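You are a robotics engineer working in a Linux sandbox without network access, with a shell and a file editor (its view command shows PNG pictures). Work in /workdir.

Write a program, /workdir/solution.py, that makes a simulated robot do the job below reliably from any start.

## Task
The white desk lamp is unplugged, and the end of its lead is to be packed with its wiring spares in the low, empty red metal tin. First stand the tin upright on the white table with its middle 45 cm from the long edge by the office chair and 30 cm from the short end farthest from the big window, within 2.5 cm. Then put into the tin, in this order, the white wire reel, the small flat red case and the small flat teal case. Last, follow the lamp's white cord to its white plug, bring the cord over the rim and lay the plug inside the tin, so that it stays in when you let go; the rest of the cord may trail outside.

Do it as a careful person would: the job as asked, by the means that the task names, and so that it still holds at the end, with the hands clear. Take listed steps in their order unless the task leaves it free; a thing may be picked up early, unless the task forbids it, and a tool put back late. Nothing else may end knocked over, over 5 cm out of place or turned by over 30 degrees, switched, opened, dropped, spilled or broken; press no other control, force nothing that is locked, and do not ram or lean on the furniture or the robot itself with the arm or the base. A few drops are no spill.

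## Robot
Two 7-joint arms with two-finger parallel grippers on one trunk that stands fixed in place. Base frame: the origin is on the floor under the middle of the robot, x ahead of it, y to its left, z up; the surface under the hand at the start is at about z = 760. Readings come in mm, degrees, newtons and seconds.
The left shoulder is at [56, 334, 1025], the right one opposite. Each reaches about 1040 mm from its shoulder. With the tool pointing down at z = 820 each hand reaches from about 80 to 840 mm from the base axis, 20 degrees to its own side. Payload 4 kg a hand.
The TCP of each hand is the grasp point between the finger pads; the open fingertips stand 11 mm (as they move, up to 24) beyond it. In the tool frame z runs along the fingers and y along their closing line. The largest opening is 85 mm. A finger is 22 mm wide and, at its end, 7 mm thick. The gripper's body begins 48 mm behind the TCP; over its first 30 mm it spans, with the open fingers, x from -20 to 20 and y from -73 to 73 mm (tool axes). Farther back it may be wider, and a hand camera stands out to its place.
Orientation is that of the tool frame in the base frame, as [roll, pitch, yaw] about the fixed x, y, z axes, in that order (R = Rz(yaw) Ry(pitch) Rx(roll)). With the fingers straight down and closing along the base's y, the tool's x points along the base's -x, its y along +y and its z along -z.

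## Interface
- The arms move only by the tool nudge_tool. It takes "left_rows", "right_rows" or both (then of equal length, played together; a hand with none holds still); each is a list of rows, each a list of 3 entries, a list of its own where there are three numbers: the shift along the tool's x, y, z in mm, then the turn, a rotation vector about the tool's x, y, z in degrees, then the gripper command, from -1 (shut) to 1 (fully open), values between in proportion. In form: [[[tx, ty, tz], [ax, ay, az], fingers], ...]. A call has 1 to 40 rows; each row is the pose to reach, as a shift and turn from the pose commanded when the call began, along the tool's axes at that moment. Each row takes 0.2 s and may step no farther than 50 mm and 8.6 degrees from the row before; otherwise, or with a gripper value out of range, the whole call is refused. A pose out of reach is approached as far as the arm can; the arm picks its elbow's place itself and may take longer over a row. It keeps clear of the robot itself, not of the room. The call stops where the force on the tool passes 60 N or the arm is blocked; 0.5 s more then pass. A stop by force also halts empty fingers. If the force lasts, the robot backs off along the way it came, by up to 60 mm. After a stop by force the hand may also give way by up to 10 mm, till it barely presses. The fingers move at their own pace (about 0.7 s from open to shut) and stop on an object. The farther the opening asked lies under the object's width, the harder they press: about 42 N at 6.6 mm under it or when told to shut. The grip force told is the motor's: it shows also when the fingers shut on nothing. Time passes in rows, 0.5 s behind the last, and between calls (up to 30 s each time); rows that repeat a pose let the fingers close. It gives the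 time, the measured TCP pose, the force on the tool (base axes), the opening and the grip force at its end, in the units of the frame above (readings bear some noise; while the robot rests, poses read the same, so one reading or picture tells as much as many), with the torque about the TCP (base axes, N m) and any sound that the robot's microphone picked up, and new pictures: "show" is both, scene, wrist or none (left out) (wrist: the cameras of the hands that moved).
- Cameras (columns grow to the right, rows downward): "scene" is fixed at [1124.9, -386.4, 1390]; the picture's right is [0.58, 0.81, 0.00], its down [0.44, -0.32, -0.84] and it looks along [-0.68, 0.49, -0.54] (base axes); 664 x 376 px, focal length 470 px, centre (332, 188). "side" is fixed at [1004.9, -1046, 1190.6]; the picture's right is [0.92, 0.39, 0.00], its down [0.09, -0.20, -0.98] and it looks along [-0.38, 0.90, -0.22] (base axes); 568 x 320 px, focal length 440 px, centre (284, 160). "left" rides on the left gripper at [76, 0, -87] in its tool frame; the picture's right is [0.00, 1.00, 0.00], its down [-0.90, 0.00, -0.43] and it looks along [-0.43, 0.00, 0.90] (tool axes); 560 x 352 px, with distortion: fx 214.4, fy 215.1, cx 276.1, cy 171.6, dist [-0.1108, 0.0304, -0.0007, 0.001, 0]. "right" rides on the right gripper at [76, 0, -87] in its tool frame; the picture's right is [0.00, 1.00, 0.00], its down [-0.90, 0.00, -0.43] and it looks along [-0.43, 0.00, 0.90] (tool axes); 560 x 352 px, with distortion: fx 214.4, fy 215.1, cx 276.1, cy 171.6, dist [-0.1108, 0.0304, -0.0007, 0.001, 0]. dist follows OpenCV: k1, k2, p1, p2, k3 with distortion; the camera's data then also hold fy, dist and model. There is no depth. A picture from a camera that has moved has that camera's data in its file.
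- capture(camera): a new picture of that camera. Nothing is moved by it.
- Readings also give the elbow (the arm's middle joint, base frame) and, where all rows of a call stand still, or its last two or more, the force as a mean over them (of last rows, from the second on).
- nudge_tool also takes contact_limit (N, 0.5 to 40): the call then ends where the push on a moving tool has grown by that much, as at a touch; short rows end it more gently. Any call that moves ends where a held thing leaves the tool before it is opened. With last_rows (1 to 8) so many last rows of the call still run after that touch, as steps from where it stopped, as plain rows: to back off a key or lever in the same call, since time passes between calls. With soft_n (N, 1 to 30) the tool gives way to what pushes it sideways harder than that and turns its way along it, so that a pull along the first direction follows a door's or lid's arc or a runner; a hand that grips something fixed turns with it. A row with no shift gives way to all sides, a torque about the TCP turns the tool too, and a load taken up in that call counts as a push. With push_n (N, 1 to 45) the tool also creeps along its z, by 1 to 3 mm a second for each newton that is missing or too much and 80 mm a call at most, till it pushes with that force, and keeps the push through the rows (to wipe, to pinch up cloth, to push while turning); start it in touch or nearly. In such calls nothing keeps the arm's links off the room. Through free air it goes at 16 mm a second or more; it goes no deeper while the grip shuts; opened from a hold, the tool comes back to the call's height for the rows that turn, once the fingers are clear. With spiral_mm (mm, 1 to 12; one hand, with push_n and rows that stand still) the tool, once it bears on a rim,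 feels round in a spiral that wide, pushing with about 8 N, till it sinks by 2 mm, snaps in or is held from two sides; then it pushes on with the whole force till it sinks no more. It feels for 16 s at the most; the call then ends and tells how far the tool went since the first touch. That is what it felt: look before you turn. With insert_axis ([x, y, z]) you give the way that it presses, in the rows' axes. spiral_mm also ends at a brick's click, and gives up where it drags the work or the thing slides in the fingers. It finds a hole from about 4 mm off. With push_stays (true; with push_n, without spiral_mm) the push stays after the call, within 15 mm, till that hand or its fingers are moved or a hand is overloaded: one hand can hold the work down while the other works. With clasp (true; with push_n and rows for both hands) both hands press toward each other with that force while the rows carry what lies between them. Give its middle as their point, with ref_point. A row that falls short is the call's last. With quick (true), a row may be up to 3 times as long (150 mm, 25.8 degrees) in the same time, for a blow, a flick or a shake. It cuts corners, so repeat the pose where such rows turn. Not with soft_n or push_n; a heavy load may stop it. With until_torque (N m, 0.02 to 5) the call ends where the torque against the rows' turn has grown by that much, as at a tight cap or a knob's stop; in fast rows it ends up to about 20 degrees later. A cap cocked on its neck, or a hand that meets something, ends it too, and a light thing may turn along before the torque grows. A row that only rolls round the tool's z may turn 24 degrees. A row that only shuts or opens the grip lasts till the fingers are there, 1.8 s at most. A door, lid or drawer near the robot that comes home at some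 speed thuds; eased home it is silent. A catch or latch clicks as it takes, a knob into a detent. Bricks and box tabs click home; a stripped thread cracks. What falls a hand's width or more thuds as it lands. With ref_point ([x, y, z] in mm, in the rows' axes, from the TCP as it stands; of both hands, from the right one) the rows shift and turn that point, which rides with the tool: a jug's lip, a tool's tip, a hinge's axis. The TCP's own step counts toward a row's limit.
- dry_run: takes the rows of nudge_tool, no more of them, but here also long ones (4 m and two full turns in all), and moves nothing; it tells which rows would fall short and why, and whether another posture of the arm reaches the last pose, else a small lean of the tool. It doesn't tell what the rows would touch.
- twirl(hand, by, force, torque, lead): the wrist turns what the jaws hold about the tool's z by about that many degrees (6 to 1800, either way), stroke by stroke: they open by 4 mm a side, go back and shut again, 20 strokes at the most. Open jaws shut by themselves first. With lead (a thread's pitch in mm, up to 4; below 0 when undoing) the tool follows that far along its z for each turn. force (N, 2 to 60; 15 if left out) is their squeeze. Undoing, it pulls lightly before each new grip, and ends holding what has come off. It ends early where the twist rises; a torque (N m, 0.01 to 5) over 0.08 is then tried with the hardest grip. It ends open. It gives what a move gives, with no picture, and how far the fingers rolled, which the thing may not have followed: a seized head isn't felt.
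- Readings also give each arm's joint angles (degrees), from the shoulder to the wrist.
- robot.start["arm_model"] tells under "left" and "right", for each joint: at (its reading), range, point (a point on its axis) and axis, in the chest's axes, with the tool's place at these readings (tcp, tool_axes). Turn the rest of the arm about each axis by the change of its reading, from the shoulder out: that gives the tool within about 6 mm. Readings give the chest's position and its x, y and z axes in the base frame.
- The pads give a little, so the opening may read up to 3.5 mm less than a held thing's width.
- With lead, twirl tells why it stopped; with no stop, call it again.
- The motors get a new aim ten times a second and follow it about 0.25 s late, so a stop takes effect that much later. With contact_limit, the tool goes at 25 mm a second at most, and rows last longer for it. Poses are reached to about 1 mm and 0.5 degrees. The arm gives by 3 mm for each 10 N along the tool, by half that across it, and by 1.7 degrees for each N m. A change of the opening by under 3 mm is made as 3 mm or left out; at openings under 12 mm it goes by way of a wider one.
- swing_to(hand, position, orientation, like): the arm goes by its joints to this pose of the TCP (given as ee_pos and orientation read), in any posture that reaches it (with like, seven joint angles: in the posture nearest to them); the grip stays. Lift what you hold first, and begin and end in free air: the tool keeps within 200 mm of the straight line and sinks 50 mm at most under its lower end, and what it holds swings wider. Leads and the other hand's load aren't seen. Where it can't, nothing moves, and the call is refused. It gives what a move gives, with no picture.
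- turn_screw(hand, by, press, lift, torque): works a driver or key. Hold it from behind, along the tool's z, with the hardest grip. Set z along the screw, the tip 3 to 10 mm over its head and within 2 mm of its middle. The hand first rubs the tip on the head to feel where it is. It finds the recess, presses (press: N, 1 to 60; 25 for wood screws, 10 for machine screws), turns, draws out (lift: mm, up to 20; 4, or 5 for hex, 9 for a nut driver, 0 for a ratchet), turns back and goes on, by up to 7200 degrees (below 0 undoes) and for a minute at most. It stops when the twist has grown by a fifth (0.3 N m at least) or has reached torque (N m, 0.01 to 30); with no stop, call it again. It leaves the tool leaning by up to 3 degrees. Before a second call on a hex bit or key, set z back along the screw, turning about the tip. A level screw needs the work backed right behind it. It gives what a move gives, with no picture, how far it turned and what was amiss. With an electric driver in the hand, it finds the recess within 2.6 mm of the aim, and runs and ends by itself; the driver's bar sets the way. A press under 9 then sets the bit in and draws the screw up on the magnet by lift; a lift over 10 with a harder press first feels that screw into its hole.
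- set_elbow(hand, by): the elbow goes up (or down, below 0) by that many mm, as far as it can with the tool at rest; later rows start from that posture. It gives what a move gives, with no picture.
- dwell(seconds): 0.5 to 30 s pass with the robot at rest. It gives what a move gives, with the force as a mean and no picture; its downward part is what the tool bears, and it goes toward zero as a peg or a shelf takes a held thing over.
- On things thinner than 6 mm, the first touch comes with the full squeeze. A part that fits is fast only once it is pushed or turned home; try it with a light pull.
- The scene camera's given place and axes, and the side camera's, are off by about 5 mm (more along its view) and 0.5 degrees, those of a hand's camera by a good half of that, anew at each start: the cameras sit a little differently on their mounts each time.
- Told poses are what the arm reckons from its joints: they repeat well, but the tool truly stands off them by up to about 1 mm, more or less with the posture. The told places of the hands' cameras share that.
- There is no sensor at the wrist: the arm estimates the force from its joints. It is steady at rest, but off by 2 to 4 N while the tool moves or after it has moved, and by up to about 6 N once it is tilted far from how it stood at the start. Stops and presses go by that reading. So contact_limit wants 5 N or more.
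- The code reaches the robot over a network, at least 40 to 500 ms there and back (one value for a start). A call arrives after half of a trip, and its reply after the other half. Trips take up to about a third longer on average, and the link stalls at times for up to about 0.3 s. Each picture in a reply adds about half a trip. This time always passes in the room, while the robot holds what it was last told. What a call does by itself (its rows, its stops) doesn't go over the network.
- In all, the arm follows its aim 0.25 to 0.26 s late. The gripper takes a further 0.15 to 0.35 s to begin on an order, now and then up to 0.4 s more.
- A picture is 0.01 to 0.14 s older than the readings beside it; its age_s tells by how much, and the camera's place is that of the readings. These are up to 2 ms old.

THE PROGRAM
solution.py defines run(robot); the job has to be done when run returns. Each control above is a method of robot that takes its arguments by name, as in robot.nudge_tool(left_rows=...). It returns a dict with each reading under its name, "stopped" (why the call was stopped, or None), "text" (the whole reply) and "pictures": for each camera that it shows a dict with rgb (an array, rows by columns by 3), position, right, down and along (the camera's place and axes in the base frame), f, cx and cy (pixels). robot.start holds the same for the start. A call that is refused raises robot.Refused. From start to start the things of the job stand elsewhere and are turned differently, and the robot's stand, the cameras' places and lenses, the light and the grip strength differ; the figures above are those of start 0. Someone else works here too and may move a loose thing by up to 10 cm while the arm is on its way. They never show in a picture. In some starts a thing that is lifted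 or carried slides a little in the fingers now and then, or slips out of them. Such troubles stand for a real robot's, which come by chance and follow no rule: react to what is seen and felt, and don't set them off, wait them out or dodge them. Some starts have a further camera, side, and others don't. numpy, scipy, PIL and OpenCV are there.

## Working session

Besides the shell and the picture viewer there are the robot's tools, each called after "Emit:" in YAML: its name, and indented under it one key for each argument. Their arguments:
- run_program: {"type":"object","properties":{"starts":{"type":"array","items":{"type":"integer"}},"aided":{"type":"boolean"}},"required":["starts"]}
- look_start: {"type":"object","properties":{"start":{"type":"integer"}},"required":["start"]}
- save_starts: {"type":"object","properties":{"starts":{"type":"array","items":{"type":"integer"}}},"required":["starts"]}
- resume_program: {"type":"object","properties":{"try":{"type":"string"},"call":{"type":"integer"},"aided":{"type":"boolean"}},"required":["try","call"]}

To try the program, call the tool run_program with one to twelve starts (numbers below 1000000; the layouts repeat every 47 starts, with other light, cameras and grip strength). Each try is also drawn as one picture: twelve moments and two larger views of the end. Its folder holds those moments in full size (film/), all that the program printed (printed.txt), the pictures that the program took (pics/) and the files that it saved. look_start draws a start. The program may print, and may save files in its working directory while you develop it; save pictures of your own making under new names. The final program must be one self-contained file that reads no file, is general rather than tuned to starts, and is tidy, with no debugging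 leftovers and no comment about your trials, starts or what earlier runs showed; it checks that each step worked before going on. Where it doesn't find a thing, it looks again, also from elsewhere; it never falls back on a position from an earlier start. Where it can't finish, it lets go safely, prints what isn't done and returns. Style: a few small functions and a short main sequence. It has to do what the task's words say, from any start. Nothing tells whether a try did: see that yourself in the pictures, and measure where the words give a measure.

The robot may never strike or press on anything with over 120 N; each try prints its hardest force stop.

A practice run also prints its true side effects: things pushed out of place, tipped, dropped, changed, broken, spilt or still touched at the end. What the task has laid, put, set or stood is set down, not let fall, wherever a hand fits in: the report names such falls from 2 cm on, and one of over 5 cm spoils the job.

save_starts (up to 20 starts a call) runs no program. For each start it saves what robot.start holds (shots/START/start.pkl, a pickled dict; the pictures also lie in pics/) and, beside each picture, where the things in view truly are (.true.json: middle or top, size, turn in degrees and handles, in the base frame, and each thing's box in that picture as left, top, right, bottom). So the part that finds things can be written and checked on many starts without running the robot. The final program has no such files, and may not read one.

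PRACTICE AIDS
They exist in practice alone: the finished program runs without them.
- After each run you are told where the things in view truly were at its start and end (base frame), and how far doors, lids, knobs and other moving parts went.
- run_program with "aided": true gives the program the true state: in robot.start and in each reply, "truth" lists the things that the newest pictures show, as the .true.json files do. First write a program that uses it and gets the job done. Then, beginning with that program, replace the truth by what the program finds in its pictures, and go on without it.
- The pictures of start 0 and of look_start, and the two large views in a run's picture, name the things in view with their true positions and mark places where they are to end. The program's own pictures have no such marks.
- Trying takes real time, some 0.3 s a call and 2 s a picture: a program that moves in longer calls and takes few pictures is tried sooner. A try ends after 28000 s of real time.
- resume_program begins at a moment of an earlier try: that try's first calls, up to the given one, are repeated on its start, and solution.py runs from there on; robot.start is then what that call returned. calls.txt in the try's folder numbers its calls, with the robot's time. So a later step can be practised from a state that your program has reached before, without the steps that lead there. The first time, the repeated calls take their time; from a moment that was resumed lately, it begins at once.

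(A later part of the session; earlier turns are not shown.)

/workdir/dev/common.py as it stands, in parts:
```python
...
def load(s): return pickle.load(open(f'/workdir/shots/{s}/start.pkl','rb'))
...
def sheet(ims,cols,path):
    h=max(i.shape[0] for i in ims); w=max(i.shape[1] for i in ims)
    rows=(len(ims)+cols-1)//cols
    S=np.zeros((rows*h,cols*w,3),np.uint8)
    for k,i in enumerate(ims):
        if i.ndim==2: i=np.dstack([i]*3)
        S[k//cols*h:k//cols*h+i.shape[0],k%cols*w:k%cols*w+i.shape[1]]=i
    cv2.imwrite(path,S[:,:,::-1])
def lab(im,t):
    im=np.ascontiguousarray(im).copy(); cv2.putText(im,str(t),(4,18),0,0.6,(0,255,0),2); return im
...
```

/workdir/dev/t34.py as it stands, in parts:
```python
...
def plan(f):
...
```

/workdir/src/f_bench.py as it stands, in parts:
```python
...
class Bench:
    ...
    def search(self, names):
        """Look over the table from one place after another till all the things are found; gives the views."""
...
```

Emit:
run_program:
  starts: [36,37,38,39,40,41,42,43,44,45,46]

```text
start 36: the program ran to its end; ended at 327 s after 164 calls; force stops 0; side effects: none; picture: runs/053_start36/film.png
truly, at the start (base frame, mm): scrap tin middle [771.0, 33.0, 790.0], turned -119.0 degrees; art table top top [1188.0, -438.0, 760.0], turned -45.0 degrees; wire reel middle [847.0, -231.0, 770.0], turned -143.0 degrees; clip case middle [513.0, 118.0, 767.0], turned -114.0 degrees; washer case middle [813.0, -167.0, 767.0], turned -109.0 degrees; desk lamp plug middle [802.0, 307.0, 781.0], turned 45.0 degrees
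truly, at the end (base frame, mm): scrap tin middle [857.0, 114.0, 790.0], turned -133.0 degrees; wire reel middle [865.0, 104.0, 774.0], turned 158.0 degrees; clip case middle [865.0, 104.0, 791.0], turned -138.0 degrees; washer case middle [868.0, 102.0, 805.0], turned -136.0 degrees; desk lamp plug middle [839.0, 121.0, 812.0], turned 81.0 degrees
truly, parts that move: desk lamp head turns from 0 (shut) to 70 (open) degrees: -0 at the start, -0 to -0 on the way, -0 at the end; desk lamp switch slides from 0 (shut) to 16 (open) mm: 0 at the start, 0 to 0 on the way, 0 at the end
The tin stands at its place, packed.

start 37: the program ran to its end; ended at 505 s after 243 calls; force stops 0; side effects: none; picture: runs/053_start37/film.png
truly, at the start (base frame, mm): scrap tin middle [566.0, 258.0, 790.0], turned 39.0 degrees; art table top top [1117.0, -368.0, 760.0], turned -45.0 degrees; wire reel middle [771.0, -151.0, 770.0], turned 53.0 degrees; clip case middle [479.0, 105.0, 767.0], turned -154.0 degrees; washer case middle [710.0, -219.0, 767.0], turned -44.0 degrees; desk lamp plug middle [1005.0, 563.0, 781.0], turned 33.0 degrees; acrylic paint bottle middle [707.0, 665.0, 713.0], turned -58.0 degrees; acrylic paint bottle middle [675.0, 689.0, 713.0], turned -58.0 degrees; acrylic paint bottle middle [643.0, 714.0, 713.0], turned -11.0 degrees; acrylic paint bottle middle [750.0, 693.0, 713.0], turned -74.0 degrees
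truly, at the end (base frame, mm): scrap tin middle [786.0, 175.0, 790.0], turned 40.0 degrees; wire reel middle [795.0, 164.0, 774.0], turned -24.0 degrees; clip case middle [795.0, 165.0, 791.0], turned -137.0 degrees; washer case middle [797.0, 163.0, 805.0], turned -138.0 degrees; desk lamp plug middle [776.0, 192.0, 816.0], turned 131.0 degrees
truly, parts that move: desk lamp head turns from 0 (shut) to 70 (open) degrees: -0 at the start, -0 to -0 on the way, -0 at the end; desk lamp switch slides from 0 (shut) to 16 (open) mm: 0 at the start, 0 to 0 on the way, 0 at the end
Trouble in standing the tin at its place: the fingers met something at the tin.
Trouble in standing the tin at its place: the tin isn't as it was last seen.
Trouble in laying the plug into the tin: the plug doesn't go down into the tin.
The tin stands at its place, packed.

start 38: the program ran to its end; ended at 287 s after 161 calls; force stops 0; side effects: none; picture: runs/053_start38/film.png
truly, at the start (base frame, mm): scrap tin middle [385.0, -96.0, 790.0], turned 33.0 degrees; art table top top [1082.0, -473.0, 760.0], turned -45.0 degrees; wire reel middle [750.0, -167.0, 770.0], turned -16.0 degrees; clip case middle [425.0, 100.0, 767.0], turned -168.0 degrees; washer case middle [863.0, -238.0, 767.0], turned 25.0 degrees; desk lamp plug middle [701.0, 235.0, 781.0], turned 68.0 degrees; thread spool middle [714.0, -389.0, 782.0], turned -45.0 degrees
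truly, at the end (base frame, mm): scrap tin middle [747.0, 69.0, 790.0], turned 61.0 degrees; art table top top [1082.0, -473.0, 760.0], turned -45.0 degrees; wire reel middle [755.0, 58.0, 774.0], turned -115.0 degrees; clip case middle [754.0, 57.0, 791.0], turned -146.0 degrees; washer case middle [755.0, 55.0, 805.0], turned 34.0 degrees; desk lamp plug middle [732.0, 81.0, 813.0], turned 87.0 degrees
truly, parts that move: desk lamp head turns from 0 (shut) to 70 (open) degrees: -0 at the start, -0 to -0 on the way, -0 at the end; desk lamp switch slides from 0 (shut) to 16 (open) mm: 0 at the start, 0 to 0 on the way, 0 at the end; stapler arm turns from 0 (shut) to 9 (open) degrees: -0 at the start, -0 to -0 on the way, -0 at the end
The tin stands at its place, packed.

start 39: the program ran to its end; ended at 761 s after 369 calls; force stops 0; side effects: none; picture: runs/053_start39/film.png
truly, at the start (base frame, mm): scrap tin middle [438.0, 36.0, 790.0], turned 65.0 degrees; art table top top [1082.0, -473.0, 760.0], turned -45.0 degrees; wire reel middle [533.0, -97.0, 770.0], turned 161.0 degrees; clip case middle [636.0, -147.0, 767.0], turned -107.0 degrees; washer case middle [776.0, -223.0, 767.0], turned -141.0 degrees; desk lamp plug middle [973.0, 462.0, 779.0], turned 142.0 degrees; thread spool middle [714.0, -389.0, 782.0], turned -45.0 degrees
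truly, at the end (base frame, mm): scrap tin middle [747.0, 71.0, 790.0], turned 131.0 degrees; wire reel middle [759.0, 66.0, 774.0], turned -178.0 degrees; clip case middle [758.0, 67.0, 791.0], turned -107.0 degrees; washer case middle [763.0, 69.0, 805.0], turned -98.0 degrees; desk lamp plug middle [727.0, 86.0, 816.0], turned 172.0 degrees
truly, parts that move: desk lamp head turns from 0 (shut) to 70 (open) degrees: -0 at the start, -0 to -0 on the way, -0 at the end; desk lamp switch slides from 0 (shut) to 16 (open) mm: 0 at the start, 0 to 0 on the way, 0 at the end; stapler arm turns from 0 (shut) to 9 (open) degrees: -0 at the start, -0 to -0 on the way, -0 at the end
Trouble in standing the tin at its place: the tin isn't as it was last seen.
Trouble in putting the red case into the tin: the red case left the fingers.
Trouble in laying the plug into the tin: the grip on the plug is 26 mm wide.
Trouble in laying the plug into the tin: the grip on the plug is 0 mm wide.
Trouble in laying the plug into the tin: the plug left the fingers.
Trouble in laying the plug into the tin: the plug doesn't lie down in the tin.
The tin stands at its place, packed.

start 40: the program ran to its end; ended at 481 s after 218 calls; force stops 0; side effects: none; picture: runs/053_start40/film.png
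truly, at the start (base frame, mm): scrap tin middle [738.0, -27.0, 790.0], turned -135.0 degrees; art table top top [1117.0, -438.0, 760.0], turned -45.0 degrees; wire reel middle [579.0, -60.0, 770.0], turned -146.0 degrees; clip case middle [353.0, 16.0, 767.0], turned -54.0 degrees; washer case middle [884.0, -188.0, 767.0], turned 178.0 degrees; desk lamp plug middle [852.0, 167.0, 781.0], turned 149.0 degrees; thread spool middle [750.0, -353.0, 782.0], turned -45.0 degrees
truly, at the end (base frame, mm): scrap tin middle [788.0, 115.0, 790.0], turned -116.0 degrees; art table top top [1117.0, -438.0, 760.0], turned -45.0 degrees; wire reel middle [796.0, 103.0, 774.0], turned -162.0 degrees; clip case middle [797.0, 104.0, 791.0], turned -141.0 degrees; washer case middle [798.0, 104.0, 805.0], turned -141.0 degrees; desk lamp plug middle [784.0, 134.0, 814.0], turned 116.0 degrees
truly, parts that move: desk lamp head turns from 0 (shut) to 70 (open) degrees: -0 at the start, -0 to -0 on the way, -0 at the end; desk lamp switch slides from 0 (shut) to 16 (open) mm: 0 at the start, 0 to 0 on the way, 0 at the end; stapler arm turns from 0 (shut) to 9 (open) degrees: -0 at the start, -0 to -0 on the way, -0 at the end
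Trouble in laying the plug into the tin: the plug left the fingers.
The tin stands at its place, packed.

start 41: the program ran to its end; ended at 339 s after 192 calls; force stops 0; side effects: none; picture: runs/053_start41/film.png
truly, at the start (base frame, mm): scrap tin middle [786.0, -10.0, 790.0], turned 130.0 degrees; art table top top [1153.0, -403.0, 760.0], turned -45.0 degrees; wire reel middle [851.0, -86.0, 770.0], turned 138.0 degrees; clip case middle [481.0, 60.0, 767.0], turned 169.0 degrees; washer case middle [796.0, -213.0, 767.0], turned 139.0 degrees; desk lamp plug middle [1039.0, 526.0, 781.0], turned -99.0 degrees
truly, at the end (base frame, mm): scrap tin middle [820.0, 140.0, 790.0], turned 107.0 degrees; wire reel middle [826.0, 127.0, 774.0], turned 45.0 degrees; clip case middle [825.0, 128.0, 791.0], turned -157.0 degrees; washer case middle [826.0, 125.0, 805.0], turned -158.0 degrees; desk lamp plug middle [817.0, 153.0, 818.0], turned -3.0 degrees
truly, parts that move: desk lamp head turns from 0 (shut) to 70 (open) degrees: -0 at the start, -0 to -0 on the way, -0 at the end; desk lamp switch slides from 0 (shut) to 16 (open) mm: 0 at the start, 0 to 0 on the way, 0 at the end; stapler arm turns from 0 (shut) to 9 (open) degrees: -0 at the start, -0 to -0 on the way, -0 at the end
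Trouble in standing the tin at its place: the tin isn't as it was last seen.
Trouble in putting the teal case into the tin: the teal case left the fingers.
The tin stands at its place, packed.

start 42: the program ran to its end; ended at 344 s after 183 calls; force stops 0; side effects: none; picture: runs/053_start42/film.png
truly, at the start (base frame, mm): scrap tin middle [632.0, -61.0, 790.0], turned 109.0 degrees; art table top top [1117.0, -509.0, 760.0], turned -45.0 degrees; wire reel middle [515.0, -130.0, 770.0], turned -95.0 degrees; clip case middle [426.0, -191.0, 767.0], turned 162.0 degrees; washer case middle [815.0, -124.0, 767.0], turned -141.0 degrees; desk lamp plug middle [874.0, 92.0, 781.0], turned -137.0 degrees; thread spool middle [750.0, -424.0, 782.0], turned -45.0 degrees
truly, at the end (base frame, mm): scrap tin middle [779.0, 38.0, 790.0], turned 112.0 degrees; art table top top [1117.0, -509.0, 760.0], turned -45.0 degrees; wire reel middle [783.0, 26.0, 774.0], turned -121.0 degrees; clip case middle [784.0, 26.0, 791.0], turned -160.0 degrees; washer case middle [785.0, 23.0, 805.0], turned -160.0 degrees; desk lamp plug middle [777.0, 56.0, 811.0], turned -175.0 degrees
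truly, parts that move: desk lamp head turns from 0 (shut) to 70 (open) degrees: -0 at the start, -0 to -0 on the way, -0 at the end; desk lamp switch slides from 0 (shut) to 16 (open) mm: 0 at the start, 0 to 0 on the way, 0 at the end
Trouble in putting the teal case into the tin: the fingers met something at the teal case.
Trouble in putting the teal case into the tin: the teal case isn't as it was last seen.
The tin stands at its place, packed.

start 43: the program ran to its end; ended at 446 s after 233 calls; force stops 0; side effects: none; picture: runs/053_start43/film.png
truly, at the start (base frame, mm): scrap tin middle [774.0, 13.0, 790.0], turned 66.0 degrees; art table top top [1117.0, -438.0, 760.0], turned -45.0 degrees; wire reel middle [500.0, 59.0, 770.0], turned -128.0 degrees; clip case middle [672.0, -177.0, 767.0], turned 139.0 degrees; washer case middle [697.0, -72.0, 767.0], turned -177.0 degrees; desk lamp plug middle [862.0, 177.0, 781.0], turned -127.0 degrees
truly, at the end (base frame, mm): scrap tin middle [780.0, 107.0, 790.0], turned 123.0 degrees; art table top top [1117.0, -438.0, 760.0], turned -45.0 degrees; wire reel middle [781.0, 106.0, 774.0], turned -94.0 degrees; clip case middle [781.0, 107.0, 791.0], turned -89.0 degrees; washer case middle [795.0, 104.0, 805.0], turned -99.0 degrees; desk lamp plug middle [760.0, 120.0, 817.0], turned 171.0 degrees
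truly, parts that move: desk lamp head turns from 0 (shut) to 70 (open) degrees: -0 at the start, -0 to -0 on the way, -0 at the end; desk lamp switch slides from 0 (shut) to 16 (open) mm: 0 at the start, 0 to 0 on the way, 0 at the end; stapler arm turns from 0 (shut) to 9 (open) degrees: -0 at the start, -0 to -0 on the way, -0 at the end
Trouble in laying the plug into the tin: the plug doesn't lie down in the tin.
The tin stands at its place, packed.

start 44: the program ran to its end; ended at 569 s after 234 calls; force stops 0; side effects: none; picture: runs/053_start44/film.png
truly, at the start (base frame, mm): scrap tin middle [721.0, 7.0, 790.0], turned -63.0 degrees; wire reel middle [454.0, 48.0, 770.0], turned 48.0 degrees; clip case middle [547.0, 57.0, 767.0], turned -71.0 degrees; washer case middle [834.0, -116.0, 767.0], turned -179.0 degrees; desk lamp plug middle [1004.0, 491.0, 781.0], turned -102.0 degrees
truly, at the end (base frame, mm): scrap tin middle [804.0, 109.0, 790.0], turned -21.0 degrees; wire reel middle [814.0, 104.0, 774.0], turned 49.0 degrees; clip case middle [814.0, 103.0, 791.0], turned -115.0 degrees; washer case middle [818.0, 101.0, 805.0], turned -120.0 degrees; desk lamp plug middle [782.0, 110.0, 818.0], turned -29.0 degrees
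truly, parts that move: desk lamp head turns from 0 (shut) to 70 (open) degrees: -0 at the start, -0 to -0 on the way, -0 at the end; desk lamp switch slides from 0 (shut) to 16 (open) mm: 0 at the start, 0 to 0 on the way, -0 at the end; stapler arm turns from 0 (shut) to 9 (open) degrees: -0 at the start, -0 to -0 on the way, -0 at the end
Trouble in laying the plug into the tin: the plug doesn't lie down in the tin.
Trouble in laying the plug into the tin: the plug doesn't lie down in the tin.
Trouble in laying the plug into the tin: the grip on the plug is 0 mm wide.
The tin stands at its place, packed.

start 45: the program ran to its end; ended at 559 s after 272 calls; force stops 0; side effects: none; picture: runs/053_start45/film.png
truly, at the start (base frame, mm): scrap tin middle [688.0, 35.0, 790.0], turned 66.0 degrees; wire reel middle [431.0, 49.0, 770.0], turned 55.0 degrees; clip case middle [517.0, 2.0, 767.0], turned 132.0 degrees; washer case middle [779.0, -92.0, 767.0], turned 142.0 degrees; desk lamp plug middle [930.0, 93.0, 779.0], turned 1.0 degrees
truly, at the end (base frame, mm): scrap tin middle [789.0, 116.0, 790.0], turned 72.0 degrees; wire reel middle [796.0, 105.0, 774.0], turned 24.0 degrees; clip case middle [795.0, 106.0, 791.0], turned 28.0 degrees; washer case middle [797.0, 102.0, 805.0], turned -156.0 degrees; desk lamp plug middle [773.0, 125.0, 827.0], turned -55.0 degrees
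truly, parts that move: desk lamp head turns from 0 (shut) to 70 (open) degrees: -0 at the start, -0 to -0 on the way, -0 at the end; desk lamp switch slides from 0 (shut) to 16 (open) mm: 0 at the start, 0 to 0 on the way, 0 at the end; stapler arm turns from 0 (shut) to 9 (open) degrees: -0 at the start, -0 to -0 on the way, -0 at the end
Trouble in standing the tin at its place: the fingers met something at the tin.
Trouble in standing the tin at its place: the tin isn't as it was last seen.
Trouble in laying the plug into the tin: the plug doesn't lie down in the tin.
Trouble in laying the plug into the tin: the plug doesn't lie down in the tin.
The tin stands at its place, packed.

start 46: the program ran to its end; ended at 509 s after 238 calls; force stops 0; side effects: none; picture: runs/053_start46/film.png
truly, at the start (base frame, mm): scrap tin middle [542.0, 147.0, 790.0], turned 138.0 degrees; art table top top [1117.0, -438.0, 760.0], turned -45.0 degrees; wire reel middle [529.0, -63.0, 770.0], turned 167.0 degrees; clip case middle [451.0, -151.0, 767.0], turned -86.0 degrees; washer case middle [636.0, -344.0, 767.0], turned 138.0 degrees; desk lamp plug middle [1006.0, 492.0, 782.0], turned -2.0 degrees
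truly, at the end (base frame, mm): scrap tin middle [788.0, 112.0, 790.0], turned 140.0 degrees; wire reel middle [797.0, 101.0, 774.0], turned 151.0 degrees; clip case middle [797.0, 102.0, 791.0], turned -141.0 degrees; washer case middle [799.0, 100.0, 805.0], turned -141.0 degrees; desk lamp plug middle [785.0, 128.0, 821.0], turned 113.0 degrees
truly, parts that move: desk lamp head turns from 0 (shut) to 70 (open) degrees: -0 at the start, -0 to -0 on the way, -0 at the end; desk lamp switch slides from 0 (shut) to 16 (open) mm: 0 at the start, 0 to 0 on the way, 0 at the end
Trouble in putting the reel into the tin: the reel isn't as it was last seen.
Trouble in putting the teal case into the tin: the teal case left the fingers.
Trouble in laying the plug into the tin: the plug doesn't go down into the tin.
Trouble in laying the plug into the tin: the plug doesn't lie down in the tin.
The tin stands at its place, packed.
```

View /workdir/runs/053_start45/film.png

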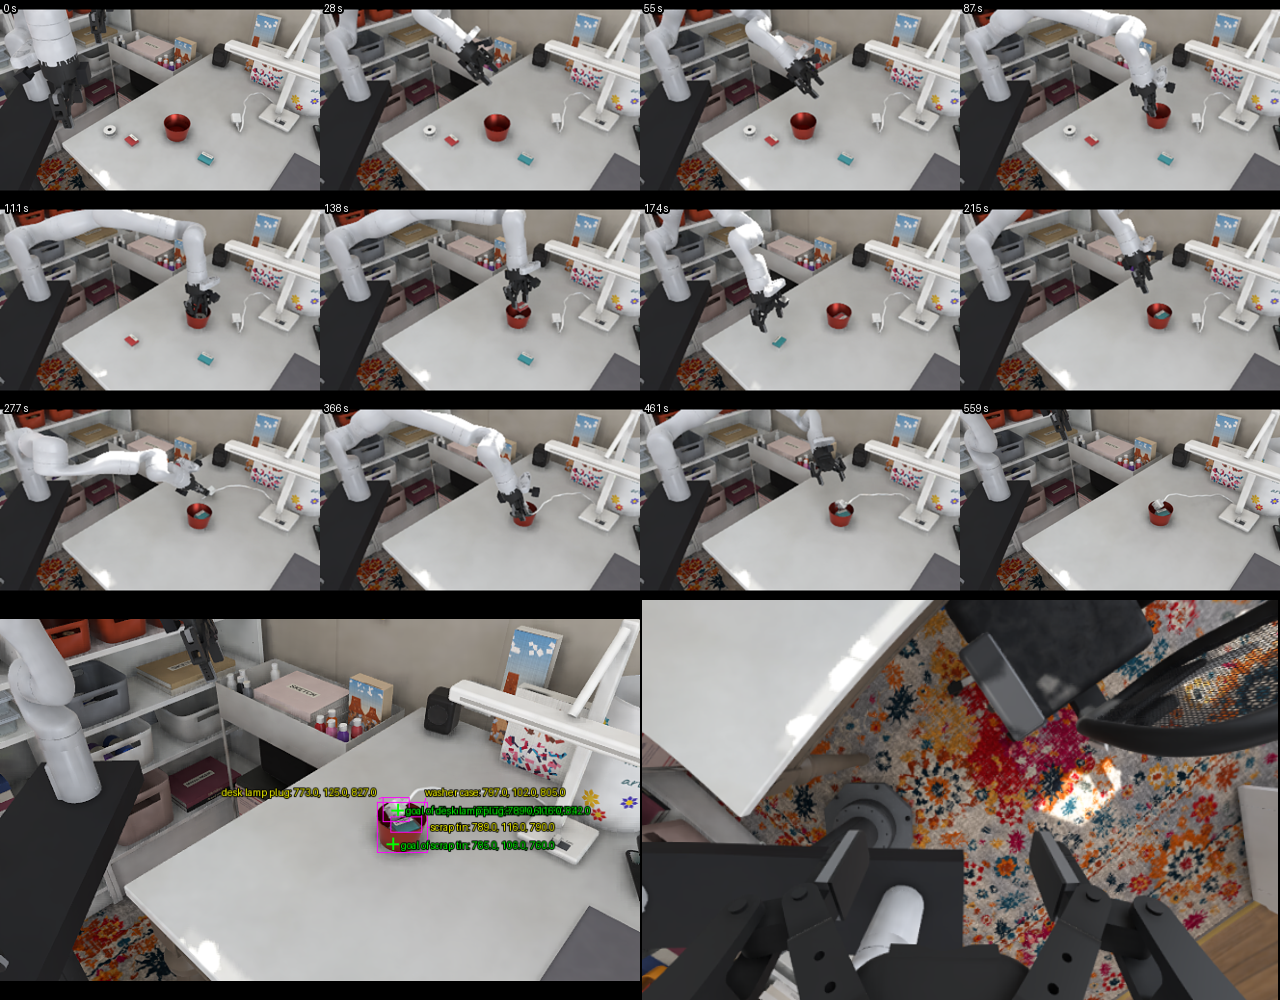

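```bash
cd /workdir/runs; ls 053_start45 053_start45/film; ls 053_start45/pics | tail -8; tail -30 053_start45/calls.txt | cut -c1-160
```

```text
053_start45:
calls.txt
film
film.png
pics
printed.txt
solution.py

053_start45/film:
00_0s.png
01_28s.png
02_55s.png
03_87s.png
04_111s.png
05_138s.png
06_174s.png
07_215s.png
08_277s.png
09_366s.png
10_461s.png
11_559s.png
298_left.json
298_left.png
308_left.json
308_left.png
313_left.json
313_left.png
315_left.json
315_left.png
243 491.8 s capture
244 500.8 s nudge_tool
245 503.1 s set_elbow
246 505.5 s nudge_tool
247 505.7 s capture
248 508.6 s nudge_tool
249 509.6 s nudge_tool
250 512.2 s nudge_tool
251 513.9 s nudge_tool
252 516.1 s nudge_tool
253 519.4 s nudge_tool
254 519.6 s capture
255 520.7 s nudge_tool
256 523.5 s nudge_tool
257 524.4 s nudge_tool
258 526.0 s nudge_tool
259 528.7 s nudge_tool
260 530.7 s nudge_tool
261 533.4 s nudge_tool
262 536.5 s set_elbow
263 537.4 s nudge_tool
264 537.7 s capture
265 540.8 s nudge_tool
266 543.6 s nudge_tool
267 548.2 s set_elbow
268 548.4 s capture
269 551.8 s nudge_tool
270 552.0 s capture
271 556.1 s nudge_tool
272 558.8 s nudge_tool
```

```bash
cd /workdir/dev; cat > lastpics.py <<'E'
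import sys,glob,cv2,numpy as np,json
from common import *
ims=[]
for d in sorted(glob.glob('/workdir/runs/'+sys.argv[1])):
    ps=sorted(glob.glob(d+'/pics/*_left.png'),key=lambda p:int(p.split('/')[-1].split('_')[0]))
    row=[]
    for p in ps[-3:]:
        im=cv2.imread(p)[...,::-1]
        r=(im[...,0].astype(int)-im[...,1:].max(2))>35
        r[:, :150]=0; r[:,410:]=0; r[260:]=0
        ys,xs=np.nonzero(r); cx,cy=(int(np.median(xs)),int(np.median(ys))) if len(xs) else (280,170)
        cy=int(np.clip(cy,70,280)); c=im[cy-70:cy+70,cx-70:cx+70]
        row.append(cv2.resize(c,(210,210),interpolation=cv2.INTER_CUBIC))
    ims.append(lab(np.ascontiguousarray(np.hstack(row)),d[-11:]))
sheet(ims,2,'/workdir/tmp/a.png')
E
python lastpics.py '053_*'
```

```text
(no output)
```

View /workdir/tmp/a.png

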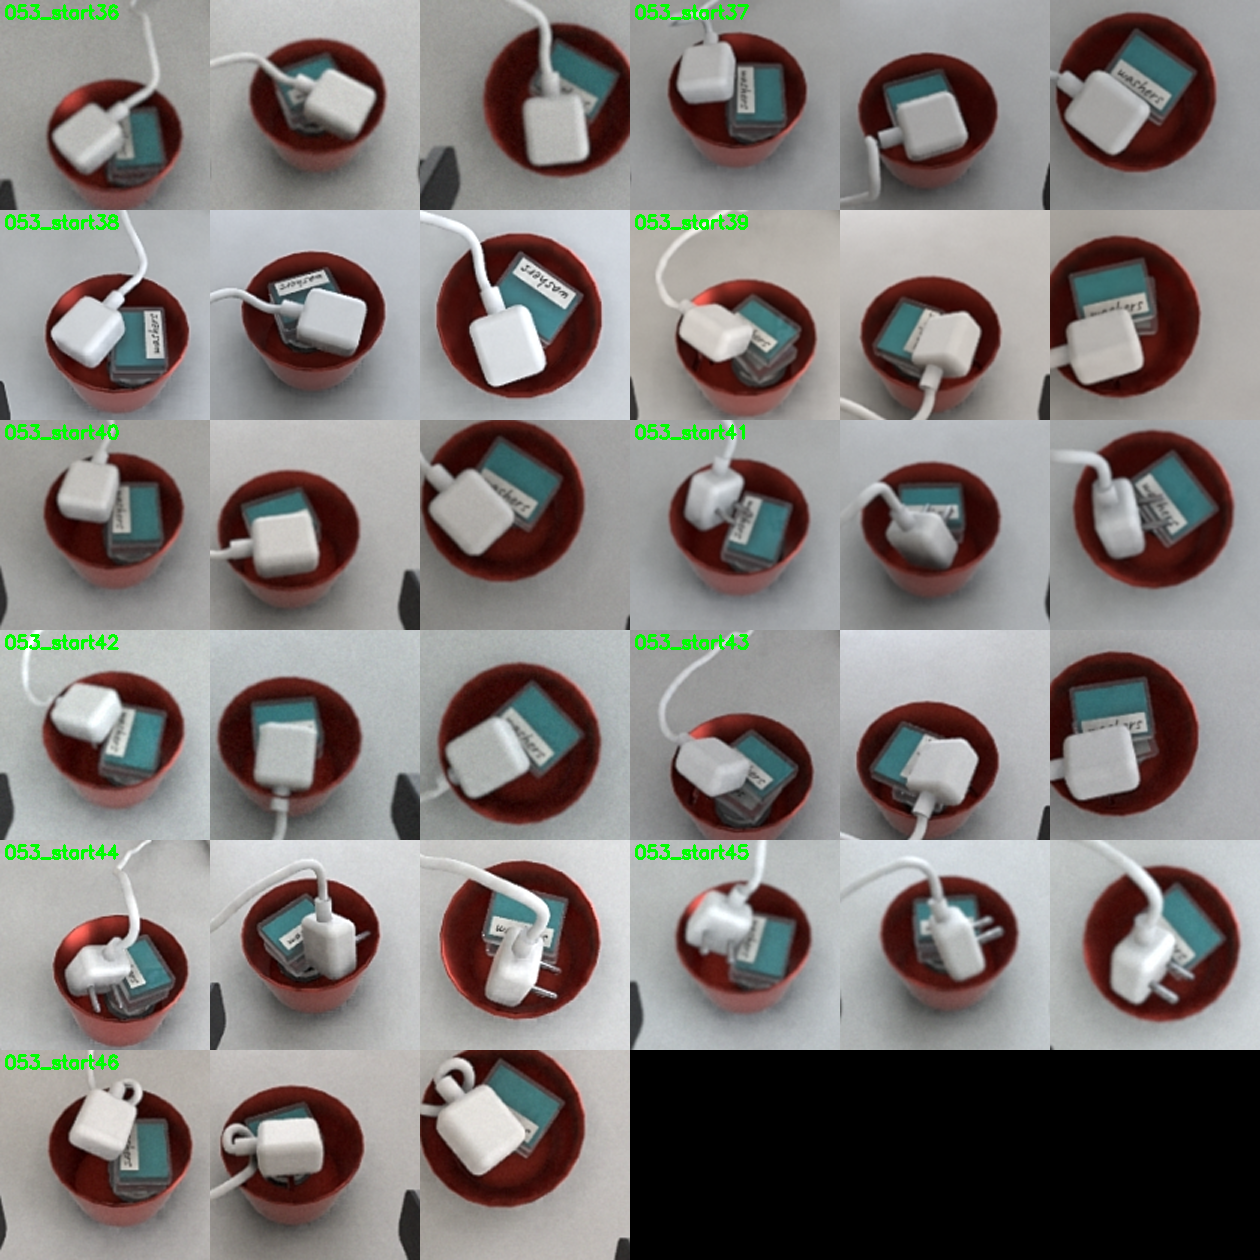

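```bash
cd /workdir/dev; cat > lampfl.py <<'E'
import sys,glob,cv2,numpy as np
from common import *
ims=[]
for d in sorted(glob.glob('/workdir/runs/'+sys.argv[1])):
    ps=sorted(glob.glob(d+'/film/*.png'))
    a,b=(cv2.imread(p,0) for p in (ps[0],ps[-1]))
    im=np.dstack([a,b,b]); im=cv2.resize(im,(426,241),interpolation=cv2.INTER_AREA)
    ims.append(lab(np.ascontiguousarray(im),d[-11:]))
sheet(ims,3,'/workdir/tmp/a.png')
E
python lampfl.py '053_*'; ls mine*.py; head -5 mine*.py | cut -c1-160 | head -70
```

```text
mine.py
mine2.py
mine3.py
mine4.py
mine5.py
mine6.py
mine7.py
==> mine.py <==
import glob,re,sys,numpy as np
rows=[]
for d in sorted(glob.glob('/workdir/runs/0[234]*')):
    try: L=open(d+'/notes.txt').read().split('\n')
    except: continue

==> mine2.py <==
import glob,re,sys,numpy as np,pickle,collections
out=collections.defaultdict(list); first={}
for d in sorted(glob.glob('/workdir/runs/03[5-9]*')+glob.glob('/workdir/runs/04[12]*')):
    try: L=open(d+'/notes.txt').read().split('\n')
    except: continue

==> mine3.py <==
import glob,re,sys,numpy as np,pickle,collections
out=collections.defaultdict(list); first={}
for d in sorted(glob.glob('/workdir/runs/02[1-9]*')+glob.glob('/workdir/runs/03[0-4]*')):
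    try: L=open(d+'/notes.txt').read().split('\n')
    except: continue

==> mine4.py <==
import glob,re
tin=[];n=0
for d in sorted(glob.glob('/workdir/runs/03[3-9]*')+glob.glob('/workdir/runs/04[1-5]*')):
    try: L=[l for l in open(d+'/notes.txt').read().split('\n') if ' pic ' not in l]
    except: continue

==> mine5.py <==
import glob,re,collections
n=collections.Counter()
for d in sorted(glob.glob('/workdir/runs/03[2-9]*')+glob.glob('/workdir/runs/04[1-5]*')):
    try: L=[l for l in open(d+'/notes.txt').read().split('\n') if ' pic ' not in l]
    except: continue

==> mine6.py <==
import glob,re,collections
for d in sorted(glob.glob('/workdir/runs/03[5-9]*')+glob.glob('/workdir/runs/04[1-5]*')):
    try: L=[l for l in open(d+'/notes.txt').read().split('\n') if ' pic ' not in l]
    except: continue
    hits=[];fm=(0,0)

==> mine7.py <==
import glob,re,collections,numpy as np
out=collections.defaultdict(list)
for d in sorted(glob.glob('/workdir/runs/0[23]*')+glob.glob('/workdir/runs/04[1-5]*')):
    try: L=[l for l in open(d+'/notes.txt').read().split('\n') if ' pic ' not in l]
    except: continue
```

View /workdir/tmp/a.png

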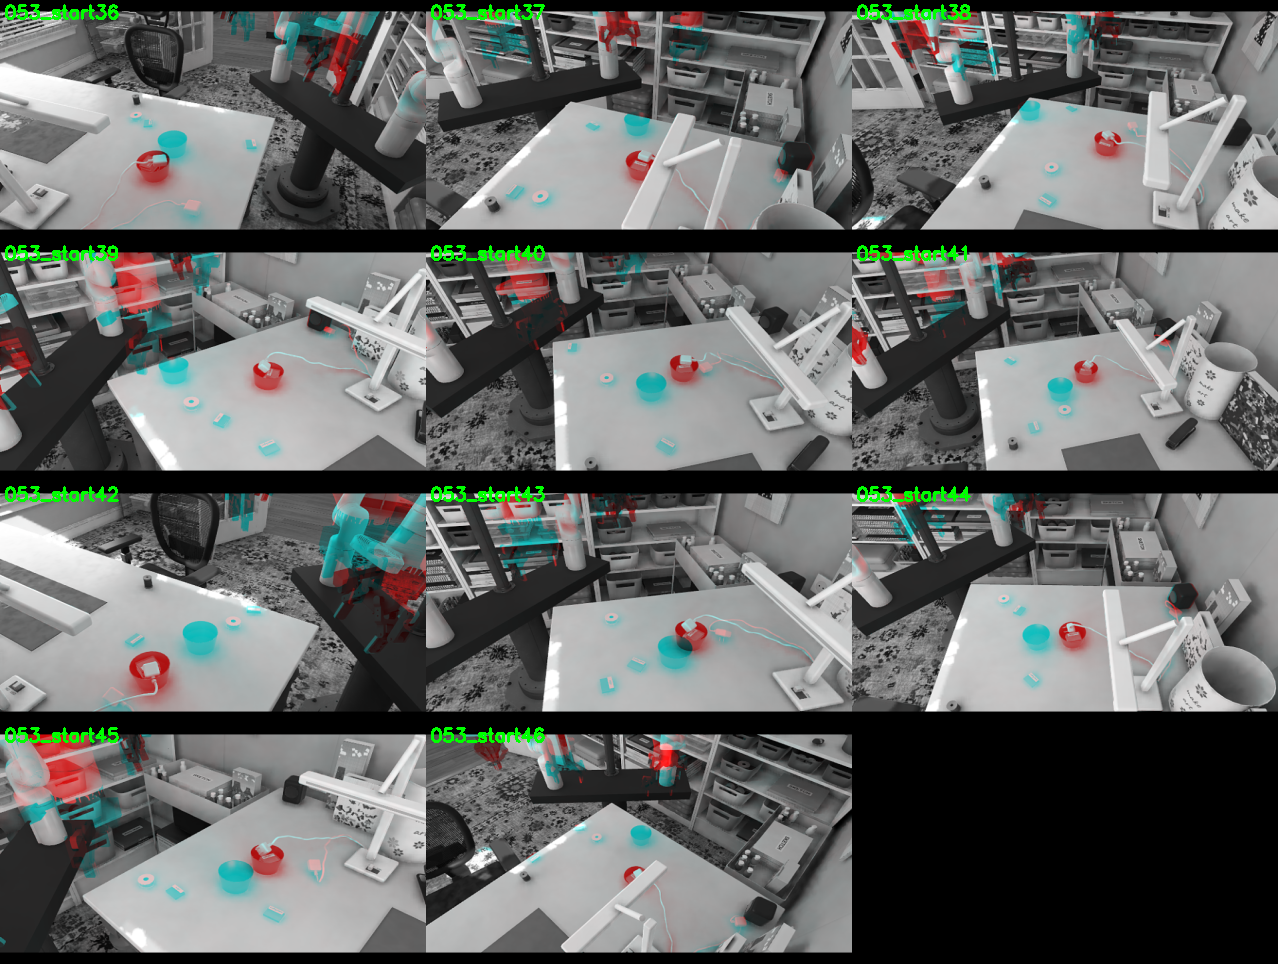

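```bash
cd /workdir/dev; cat mine2.py; cat endtruth.py; cat build.sh; grep -n "note(" ../src/*.py | cut -c1-260
```

```text
import glob,re,sys,numpy as np,pickle,collections
out=collections.defaultdict(list); first={}
for d in sorted(glob.glob('/workdir/runs/03[5-9]*')+glob.glob('/workdir/runs/04[12]*')):
    try: L=open(d+'/notes.txt').read().split('\n')
    except: continue
    lay=int(d.split('start')[1])%47
    s=''
    for l in L:
        m=re.search(r"^   plug \[([^\]]*)\] boot (-?[\d.]+) .*score ([\d.]+)",l)
        if m and lay not in first and float(m[3])>100:
            p=np.array([float(x) for x in m[1].split()]); h=float(m[2])
            v=np.array([480,760])-p[:2]; first[lay]=(p[:2].round().astype(int).tolist(), round(np.linalg.norm(v)), round((h-np.degrees(np.arctan2(v[1],v[0]))+180)%360-180))
        m=re.search(r"BERTH yaw (-?\d+) dip (-?\d+)",l)
        if m: cur=f"{m[1]}/{m[2]}"
        if re.match(r"short ([\d.]+) predicted",l): s+=' '+cur
        m=re.search(r"in tin:.*plug \[(-?\d+), (-?\d+), (\d+)\]",l)
        if m and s and s[-1]!=')' and abs(int(m[1]))<50 and abs(int(m[2]))<50: s+=f"({m[3]})"
    lamp=0
    for n,w,o in pickle.load(open(d+'/log.pkl','rb')):
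        for t in o.get('truth') or []:
            if t['name']=='desk lamp': lamp=round(t['yaw']+45)
    out[lay].append(f"{s} lamp{lamp}")
for k in sorted(out,key=lambda k:first.get(k,(0,0,0))[2]): print('L%02d'%k,first.get(k),' |'.join(out[k]))

_B = []
_init = Bench.__init__
def _binit(self, robot): _init(self, robot); _B.append(self)
Bench.__init__ = _binit
def RESUME(robot):
    _run(robot); robot.capture(camera="scene"); b = _B[0]
    if TRUTH: print("END", rel(b, "plug"), "lamp", TRUTH.get("desk lamp", {}).get("yaw", 999) + 45, "layings", b.layings)
#!/bin/bash
cd /workdir
cat src/[a-z]_*.py dev/rec.py dev/wrap_.py "$@" > solution.py && python -c "import ast;ast.parse(open('solution.py').read())" && wc -l solution.py
../src/c_zplug.py:156:        note("   plug in tin", (pose.p - 9.5 * pose.R[:, 2] - tin.p) @ tin.R, "body", (pose.p - tin.p) @ tin.R, "cord", pose.R[:, 0] @ tin.R, "top", pose.R[:, 2] @ tin.R, score * 100, "white", whiteness(views[-1], *batch([pose])) * 100)
../src/h_plug.py:87:    note("confirm_plug", scores[0], C[0] - before.p)
../src/i_job.py:29:        note("survey plug", (pose.p - bench.table.p) @ bench.table.R, score * 100)
../src/i_job.py:43:    note("bare", np.sort(np.nan_to_num(ridges))[-10:-9] * 100, np.nanmedian(ridges) * 100)
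../src/i_job.py:98:    note("shows", name, (sample(view.maps[KINDS[name].tone], view.project(rings)) > 0.15).mean() * 100)
../src/i_job.py:125:    note("short", short)
../src/i_job.py:202:    note("short", short, "predicted", height); arm.look()
../src/i_job.py:277:        note("TROUBLE", trouble)
```

```bash
cd /workdir/dev; cat > mine8.py <<'E'
import glob,re,sys,numpy as np
pats=sys.argv[1:] or ['03[5-9]*','04[1-9]*','05[0-9]*']
rows=[]
for d in sorted(sum([glob.glob('/workdir/runs/'+p) for p in pats],[])):
    try: L=open(d+'/notes.txt').read().split('\n')
    except: continue
    cur=None;k=0
    for l in L:
        m=re.search(r"\) (\w+) askew (\d+) tip (\S+) .*BERTH yaw (-?\d+) dip (-?\d+) roll (-?\d+).*strain (\d+)",l)
        if m: plan=m
        m=re.match(r"short ([\d.]+) predicted ([\d.]+)",l)
        if m: k+=1; cur=[d[-12:].replace('start',''),int(d.split('start')[1])%47,k,plan[1],int(plan[2]),int(plan[4]),int(plan[5]),int(plan[6]),int(plan[7]),float(m[2]),float(m[1])]
        if 'TROUBLE' in l and cur and 'go down' in l: rows.append(cur+[0,0,999,0]); cur=None
        m=re.search(r"in tin:.*plug \[(-?\d+), (-?\d+), (\d+)\] t(\d+)",l)
        if m and cur: rows.append(cur+[int(x) for x in m.groups()]); cur=None
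import pickle; pickle.dump(rows,open('/tmp/rows.pkl','wb'))
ok=lambda r: r[13]<=60 and np.hypot(r[11],r[12])<36
print(len(rows),'ok',sum(map(ok,rows)))
for k in (1,2,3,4): x=[r for r in rows if r[2]==k]; print('laying',k,len(x),sum(map(ok,x)))
for g in ('side','end','face','sleeve'): x=[r for r in rows if r[3]==g]; print(g,len(x),sum(map(ok,x)))
for r in rows:
    if not ok(r): print(*r)
E
python mine8.py
```

```text
135 ok 88
laying 1 89 62
laying 2 30 18
laying 3 14 7
laying 4 2 1
side 82 62
end 13 5
face 11 4
sleeve 29 17
036_161 20 1 face 12 0 30 90 151 60.9 10.1 -26 20 63 97
036_161 20 2 sleeve 0 0 75 150 4 55.2 13.6 -26 4 63 94
036_195 7 1 side 8 180 15 0 78 56.9 18.1 -102 -31 96 48
037_220 32 1 side 8 0 15 0 43 58.8 6.5 -8 -6 61 19
037_242 7 1 face 0 -120 15 90 26 63.1 15.7 -15 7 66 81
038_235 0 1 side 8 0 15 0 119 58.8 4.3 -129 35 19 63
038_238 3 1 sleeve 0 0 30 -15 37 60.2 25.2 0 0 999 0
039_302 20 1 end 11 150 15 30 86 65.1 13.8 -10 13 61 30
041_353 24 1 side 0 180 0 0 49 61.6 21.7 -22 -2 61 31
041_353 24 2 side 0 90 45 0 62 55.8 11.9 -27 5 62 48
041_353 24 3 side 8 75 45 0 50 56.2 23.0 -22 22 69 17
041_400 24 1 side 0 180 0 0 41 61.6 20.8 -23 1 62 32
041_447 24 1 side 0 180 0 0 40 61.6 20.7 -23 -2 61 38
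041_494 24 2 side 8 90 45 0 72 55.8 12.1 -20 5 63 29
042_353 24 1 side 0 0 75 -135 37 55.7 18.0 -26 -4 69 113
042_383 7 1 face 0 -15 30 90 107 61.8 5.3 -15 22 78 103
042_383 7 2 end 8 30 15 75 46 63.1 12.3 -18 25 74 91
042_383 7 3 end 8 90 15 15 106 52.3 25.1 -17 18 68 86
042_383 7 4 end 8 165 15 30 126 62.0 18.5 -21 13 67 155
042_384 8 1 sleeve 0 75 45 15 68 53.9 19.4 1 30 66 44
042_384 8 2 sleeve 0 0 30 -15 99 60.2 31.8 0 0 999 0
042_386 10 2 side 8 75 15 0 79 58.8 22.4 -23 -2 66 23
042_386 10 3 side 8 90 15 0 70 51.6 27.4 -24 -3 63 2
042_387 11 1 side 0 0 15 0 54 58.8 7.7 -30 -5 61 11
042_447 24 1 sleeve 0 -30 30 -45 106 63.0 7.9 -20 6 61 52
045_403 27 1 side 23 180 15 0 37 56.9 17.1 -56 -14 65 85
045_430 7 1 face 0 -15 30 90 107 61.8 10.2 -23 7 75 111
045_430 7 2 end 8 30 15 75 47 63.1 10.1 -20 26 75 93
045_430 7 3 end 8 90 15 15 110 52.3 23.8 -17 18 68 85
045_477 7 1 face 0 -15 30 90 93 61.8 4.4 -15 23 77 101
045_477 7 2 end 0 30 15 75 46 63.1 10.1 -20 26 75 93
045_480 10 1 side 8 0 15 0 44 58.8 8.0 -7 -6 61 16
045_524 7 1 face 12 0 30 90 123 60.9 7.0 -19 30 67 70
045_541 24 1 end 8 120 15 -60 17 65.1 16.9 -18 1 65 36
045_588 24 2 sleeve 0 0 30 -30 62 61.0 20.9 -15 12 63 68
045_588 24 3 sleeve 0 -45 75 -30 44 55.3 24.2 -22 4 66 86
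045_635 24 1 side 0 180 0 0 61 61.6 22.0 -22 -4 61 40
045_635 24 2 side 8 90 60 0 65 56.4 25.5 -23 17 65 31
045_635 24 3 side 11 180 15 0 24 56.9 24.6 -27 1 61 33
045_682 24 1 sleeve 0 180 15 -60 46 63.4 22.6 0 0 999 0
052_717 12 2 sleeve 0 90 60 0 48 56.4 19.8 -18 13 70 108
052_717 12 3 sleeve 0 -75 60 0 48 53.5 18.1 -19 -11 64 92
052_718 13 1 sleeve 0 0 30 30 49 60.5 9.3 -90 9 20 90
052_719 14 1 side 8 0 60 0 20 67.5 10.4 6 24 64 43
052_719 14 2 sleeve 0 0 30 -45 24 61.2 12.8 -24 -1 65 64
052_725 20 1 face 0 0 30 90 145 60.9 8.6 -27 9 68 118
052_736 31 1 side 29 0 15 0 41 58.8 12.8 -7 -6 61 25
```

```bash
cd /workdir/dev; cat wrap_.py | cut -c1-240; python - <<'E'
import pickle
L=pickle.load(open('/workdir/runs/052_start717/log.pkl','rb'))
for n,w,o in L:
    if 'lower_plug' in w and o.get('pictures'):
        print(n,w[-40:],[t for t in o['truth'] if 'plug' in t['name']])
E
```

```text
_run = run
def rel(bench, n):
    t = TRUTH.get(n)
    if not t or "tin" not in TRUTH: return ""
    R = turn("z", bench.left.bearing(bench.goal) - 35)
    return f"{n} {np.round((np.array(t['centre']) - np.r_[TRUTH['tin']['centre'][:2], 760]) @ R).astype(int).tolist()} t{t['tilt']}"
def _logged(f):
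    def g(*a, **k):
        note(">>", f.__name__, *[x for x in a if isinstance(x, str)])
        try: r = f(*a, **k)
        finally:
            b = a[0]
            if f.__name__ in ("check_tin",) and TRUTH: note("   in tin:", *[rel(b, n) for n in (*SPARES, "plug")], "tin-goal", np.array(TRUTH["tin"]["centre"][:2]) - b.goal[:2], "tilt", TRUTH["tin"]["tilt"])
        if f.__name__ == "plan_move": note("   plan", r and (r.arm.side, r.grip.opening, round(float(r.grip.cost), 1), ((r.target.p - b.table.p) @ b.table.R).round().tolist(), "mark", round(float(r.mark), 1)), describe(b, r) if r and a[1] =
        return r
    return g
for _n in ("stand_tin", "pack", "lay_plug", "fetch_plug", "fetch_near", "find_plug", "check_tin", "plan_move", "inspect_tin"):
    globals()[_n] = _logged(globals()[_n])
_fit_plug = fit_plug
def fit_plug(views, place, *a, **k):
    r = _fit_plug(views, place, *a, **k)
    if sys._getframe(1).f_code.co_name == "inspect_plug":
        b = sys._getframe(1).f_locals["bench"]; t = TRUTH.get("plug")
        note("   plug", (r[0].p - b.table.p) @ b.table.R, "boot", heading_of(r[0].R[:, 0]) + 45, "pitch", np.degrees(np.arcsin(r[0].R[2, 0])), "roll", np.degrees(np.arcsin(r[0].R[2, 1])), "up", r[0].R[2, 2], "score", r[1] * 100, *(["err", r
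    return r
import sys
_fit = fit
def fit(view, image, name, places, *a):
    pose, score = _fit(view, image, name, places, *a)
    t = TRUTH.get(name)
    note("   fit", name, len(places), round(score * 100), pose.p[:2], *(["err", pose.p[:2] - t["centre"][:2], wrap(heading_of(pose.R[:, 0]) - t["yaw"] - 90) * ("case" in name)] if t else []))
    return pose, score
def run(robot):
    robot = Recorder(robot)
    try: RESUME(robot) if RESUME else _run(robot)
    finally: robot.save()
RESUME = None

def describe(b, r):
    e = compose(b.things["plug"], r.grip.entry); h = r.grip.hold; tip = backed(h, -fingertip(r.grip.width)).p @ h.R
    s = f"{ {35:'side',39:'end',24:'face',8:'sleeve',4:'CORD'}[int(r.grip.width)] } askew {angle_between(h, r.grip.entry):.0f} tip {tip[0]:.0f},{tip[2]:.0f} tilt {np.degrees(np.arccos(-e.R[2, 2])):.0f} lean {np.degrees(np.arcsin(e.R[2, 1]))
    if "tin" in b.things and apart(r.target.p, b.things["tin"].p) < 40:
        Q = tin_frame(b).R.T @ r.target.R; t = compose(r.target, h)
        s += f" BERTH yaw {heading_of(Q[:, 0]):.0f} dip {np.degrees(np.arcsin(.9999*Q[2, 0])):.0f} roll {np.degrees(np.arctan2(Q[2, 1], Q[2, 2])):.0f} tilt {np.degrees(np.arccos(-t.R[2, 2])):.0f} lean {np.degrees(np.arcsin(t.R[2, 1])):.0f} 
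    return s + f" strain {cord_strain(b, b.things['plug'], r.target):.0f}"
165 ESUME>attempt>g>lay_plug>lower_plug>look [{'name': 'desk lamp plug', 'centre': [776.0, 45.0, 866.0], 'size': [36.0, 40.0, 43.0], 'yaw': 3.0, 'tilt': 86, 'foot_top_z': [841.0, 891.0]}]
168 ESUME>attempt>g>lay_plug>lower_plug>look [{'name': 'desk lamp plug', 'centre': [778.0, 47.0, 822.0], 'size': [36.0, 40.0, 43.0], 'yaw': 3.0, 'tilt': 87, 'foot_top_z': [797.0, 846.0]}]
204 ESUME>attempt>g>lay_plug>lower_plug>look [{'name': 'desk lamp plug', 'centre': [770.0, 50.0, 867.0], 'size': [36.0, 40.0, 43.0], 'yaw': -52.0, 'tilt': 113, 'foot_top_z': [837.0, 896.0]}]
207 ESUME>attempt>g>lay_plug>lower_plug>look [{'name': 'desk lamp plug', 'centre': [779.0, 45.0, 831.0], 'size': [36.0, 40.0, 43.0], 'yaw': -44.0, 'tilt': 119, 'foot_top_z': [801.0, 860.0]}]
246 ESUME>attempt>g>lay_plug>lower_plug>look [{'name': 'desk lamp plug', 'centre': [774.0, 35.0, 864.0], 'size': [36.0, 40.0, 43.0], 'yaw': -44.0, 'tilt': 67, 'foot_top_z': [836.0, 892.0]}]
249 ESUME>attempt>g>lay_plug>lower_plug>look [{'name': 'desk lamp plug', 'centre': [775.0, 35.0, 824.0], 'size': [36.0, 40.0, 43.0], 'yaw': -44.0, 'tilt': 67, 'foot_top_z': [795.0, 852.0]}]
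```

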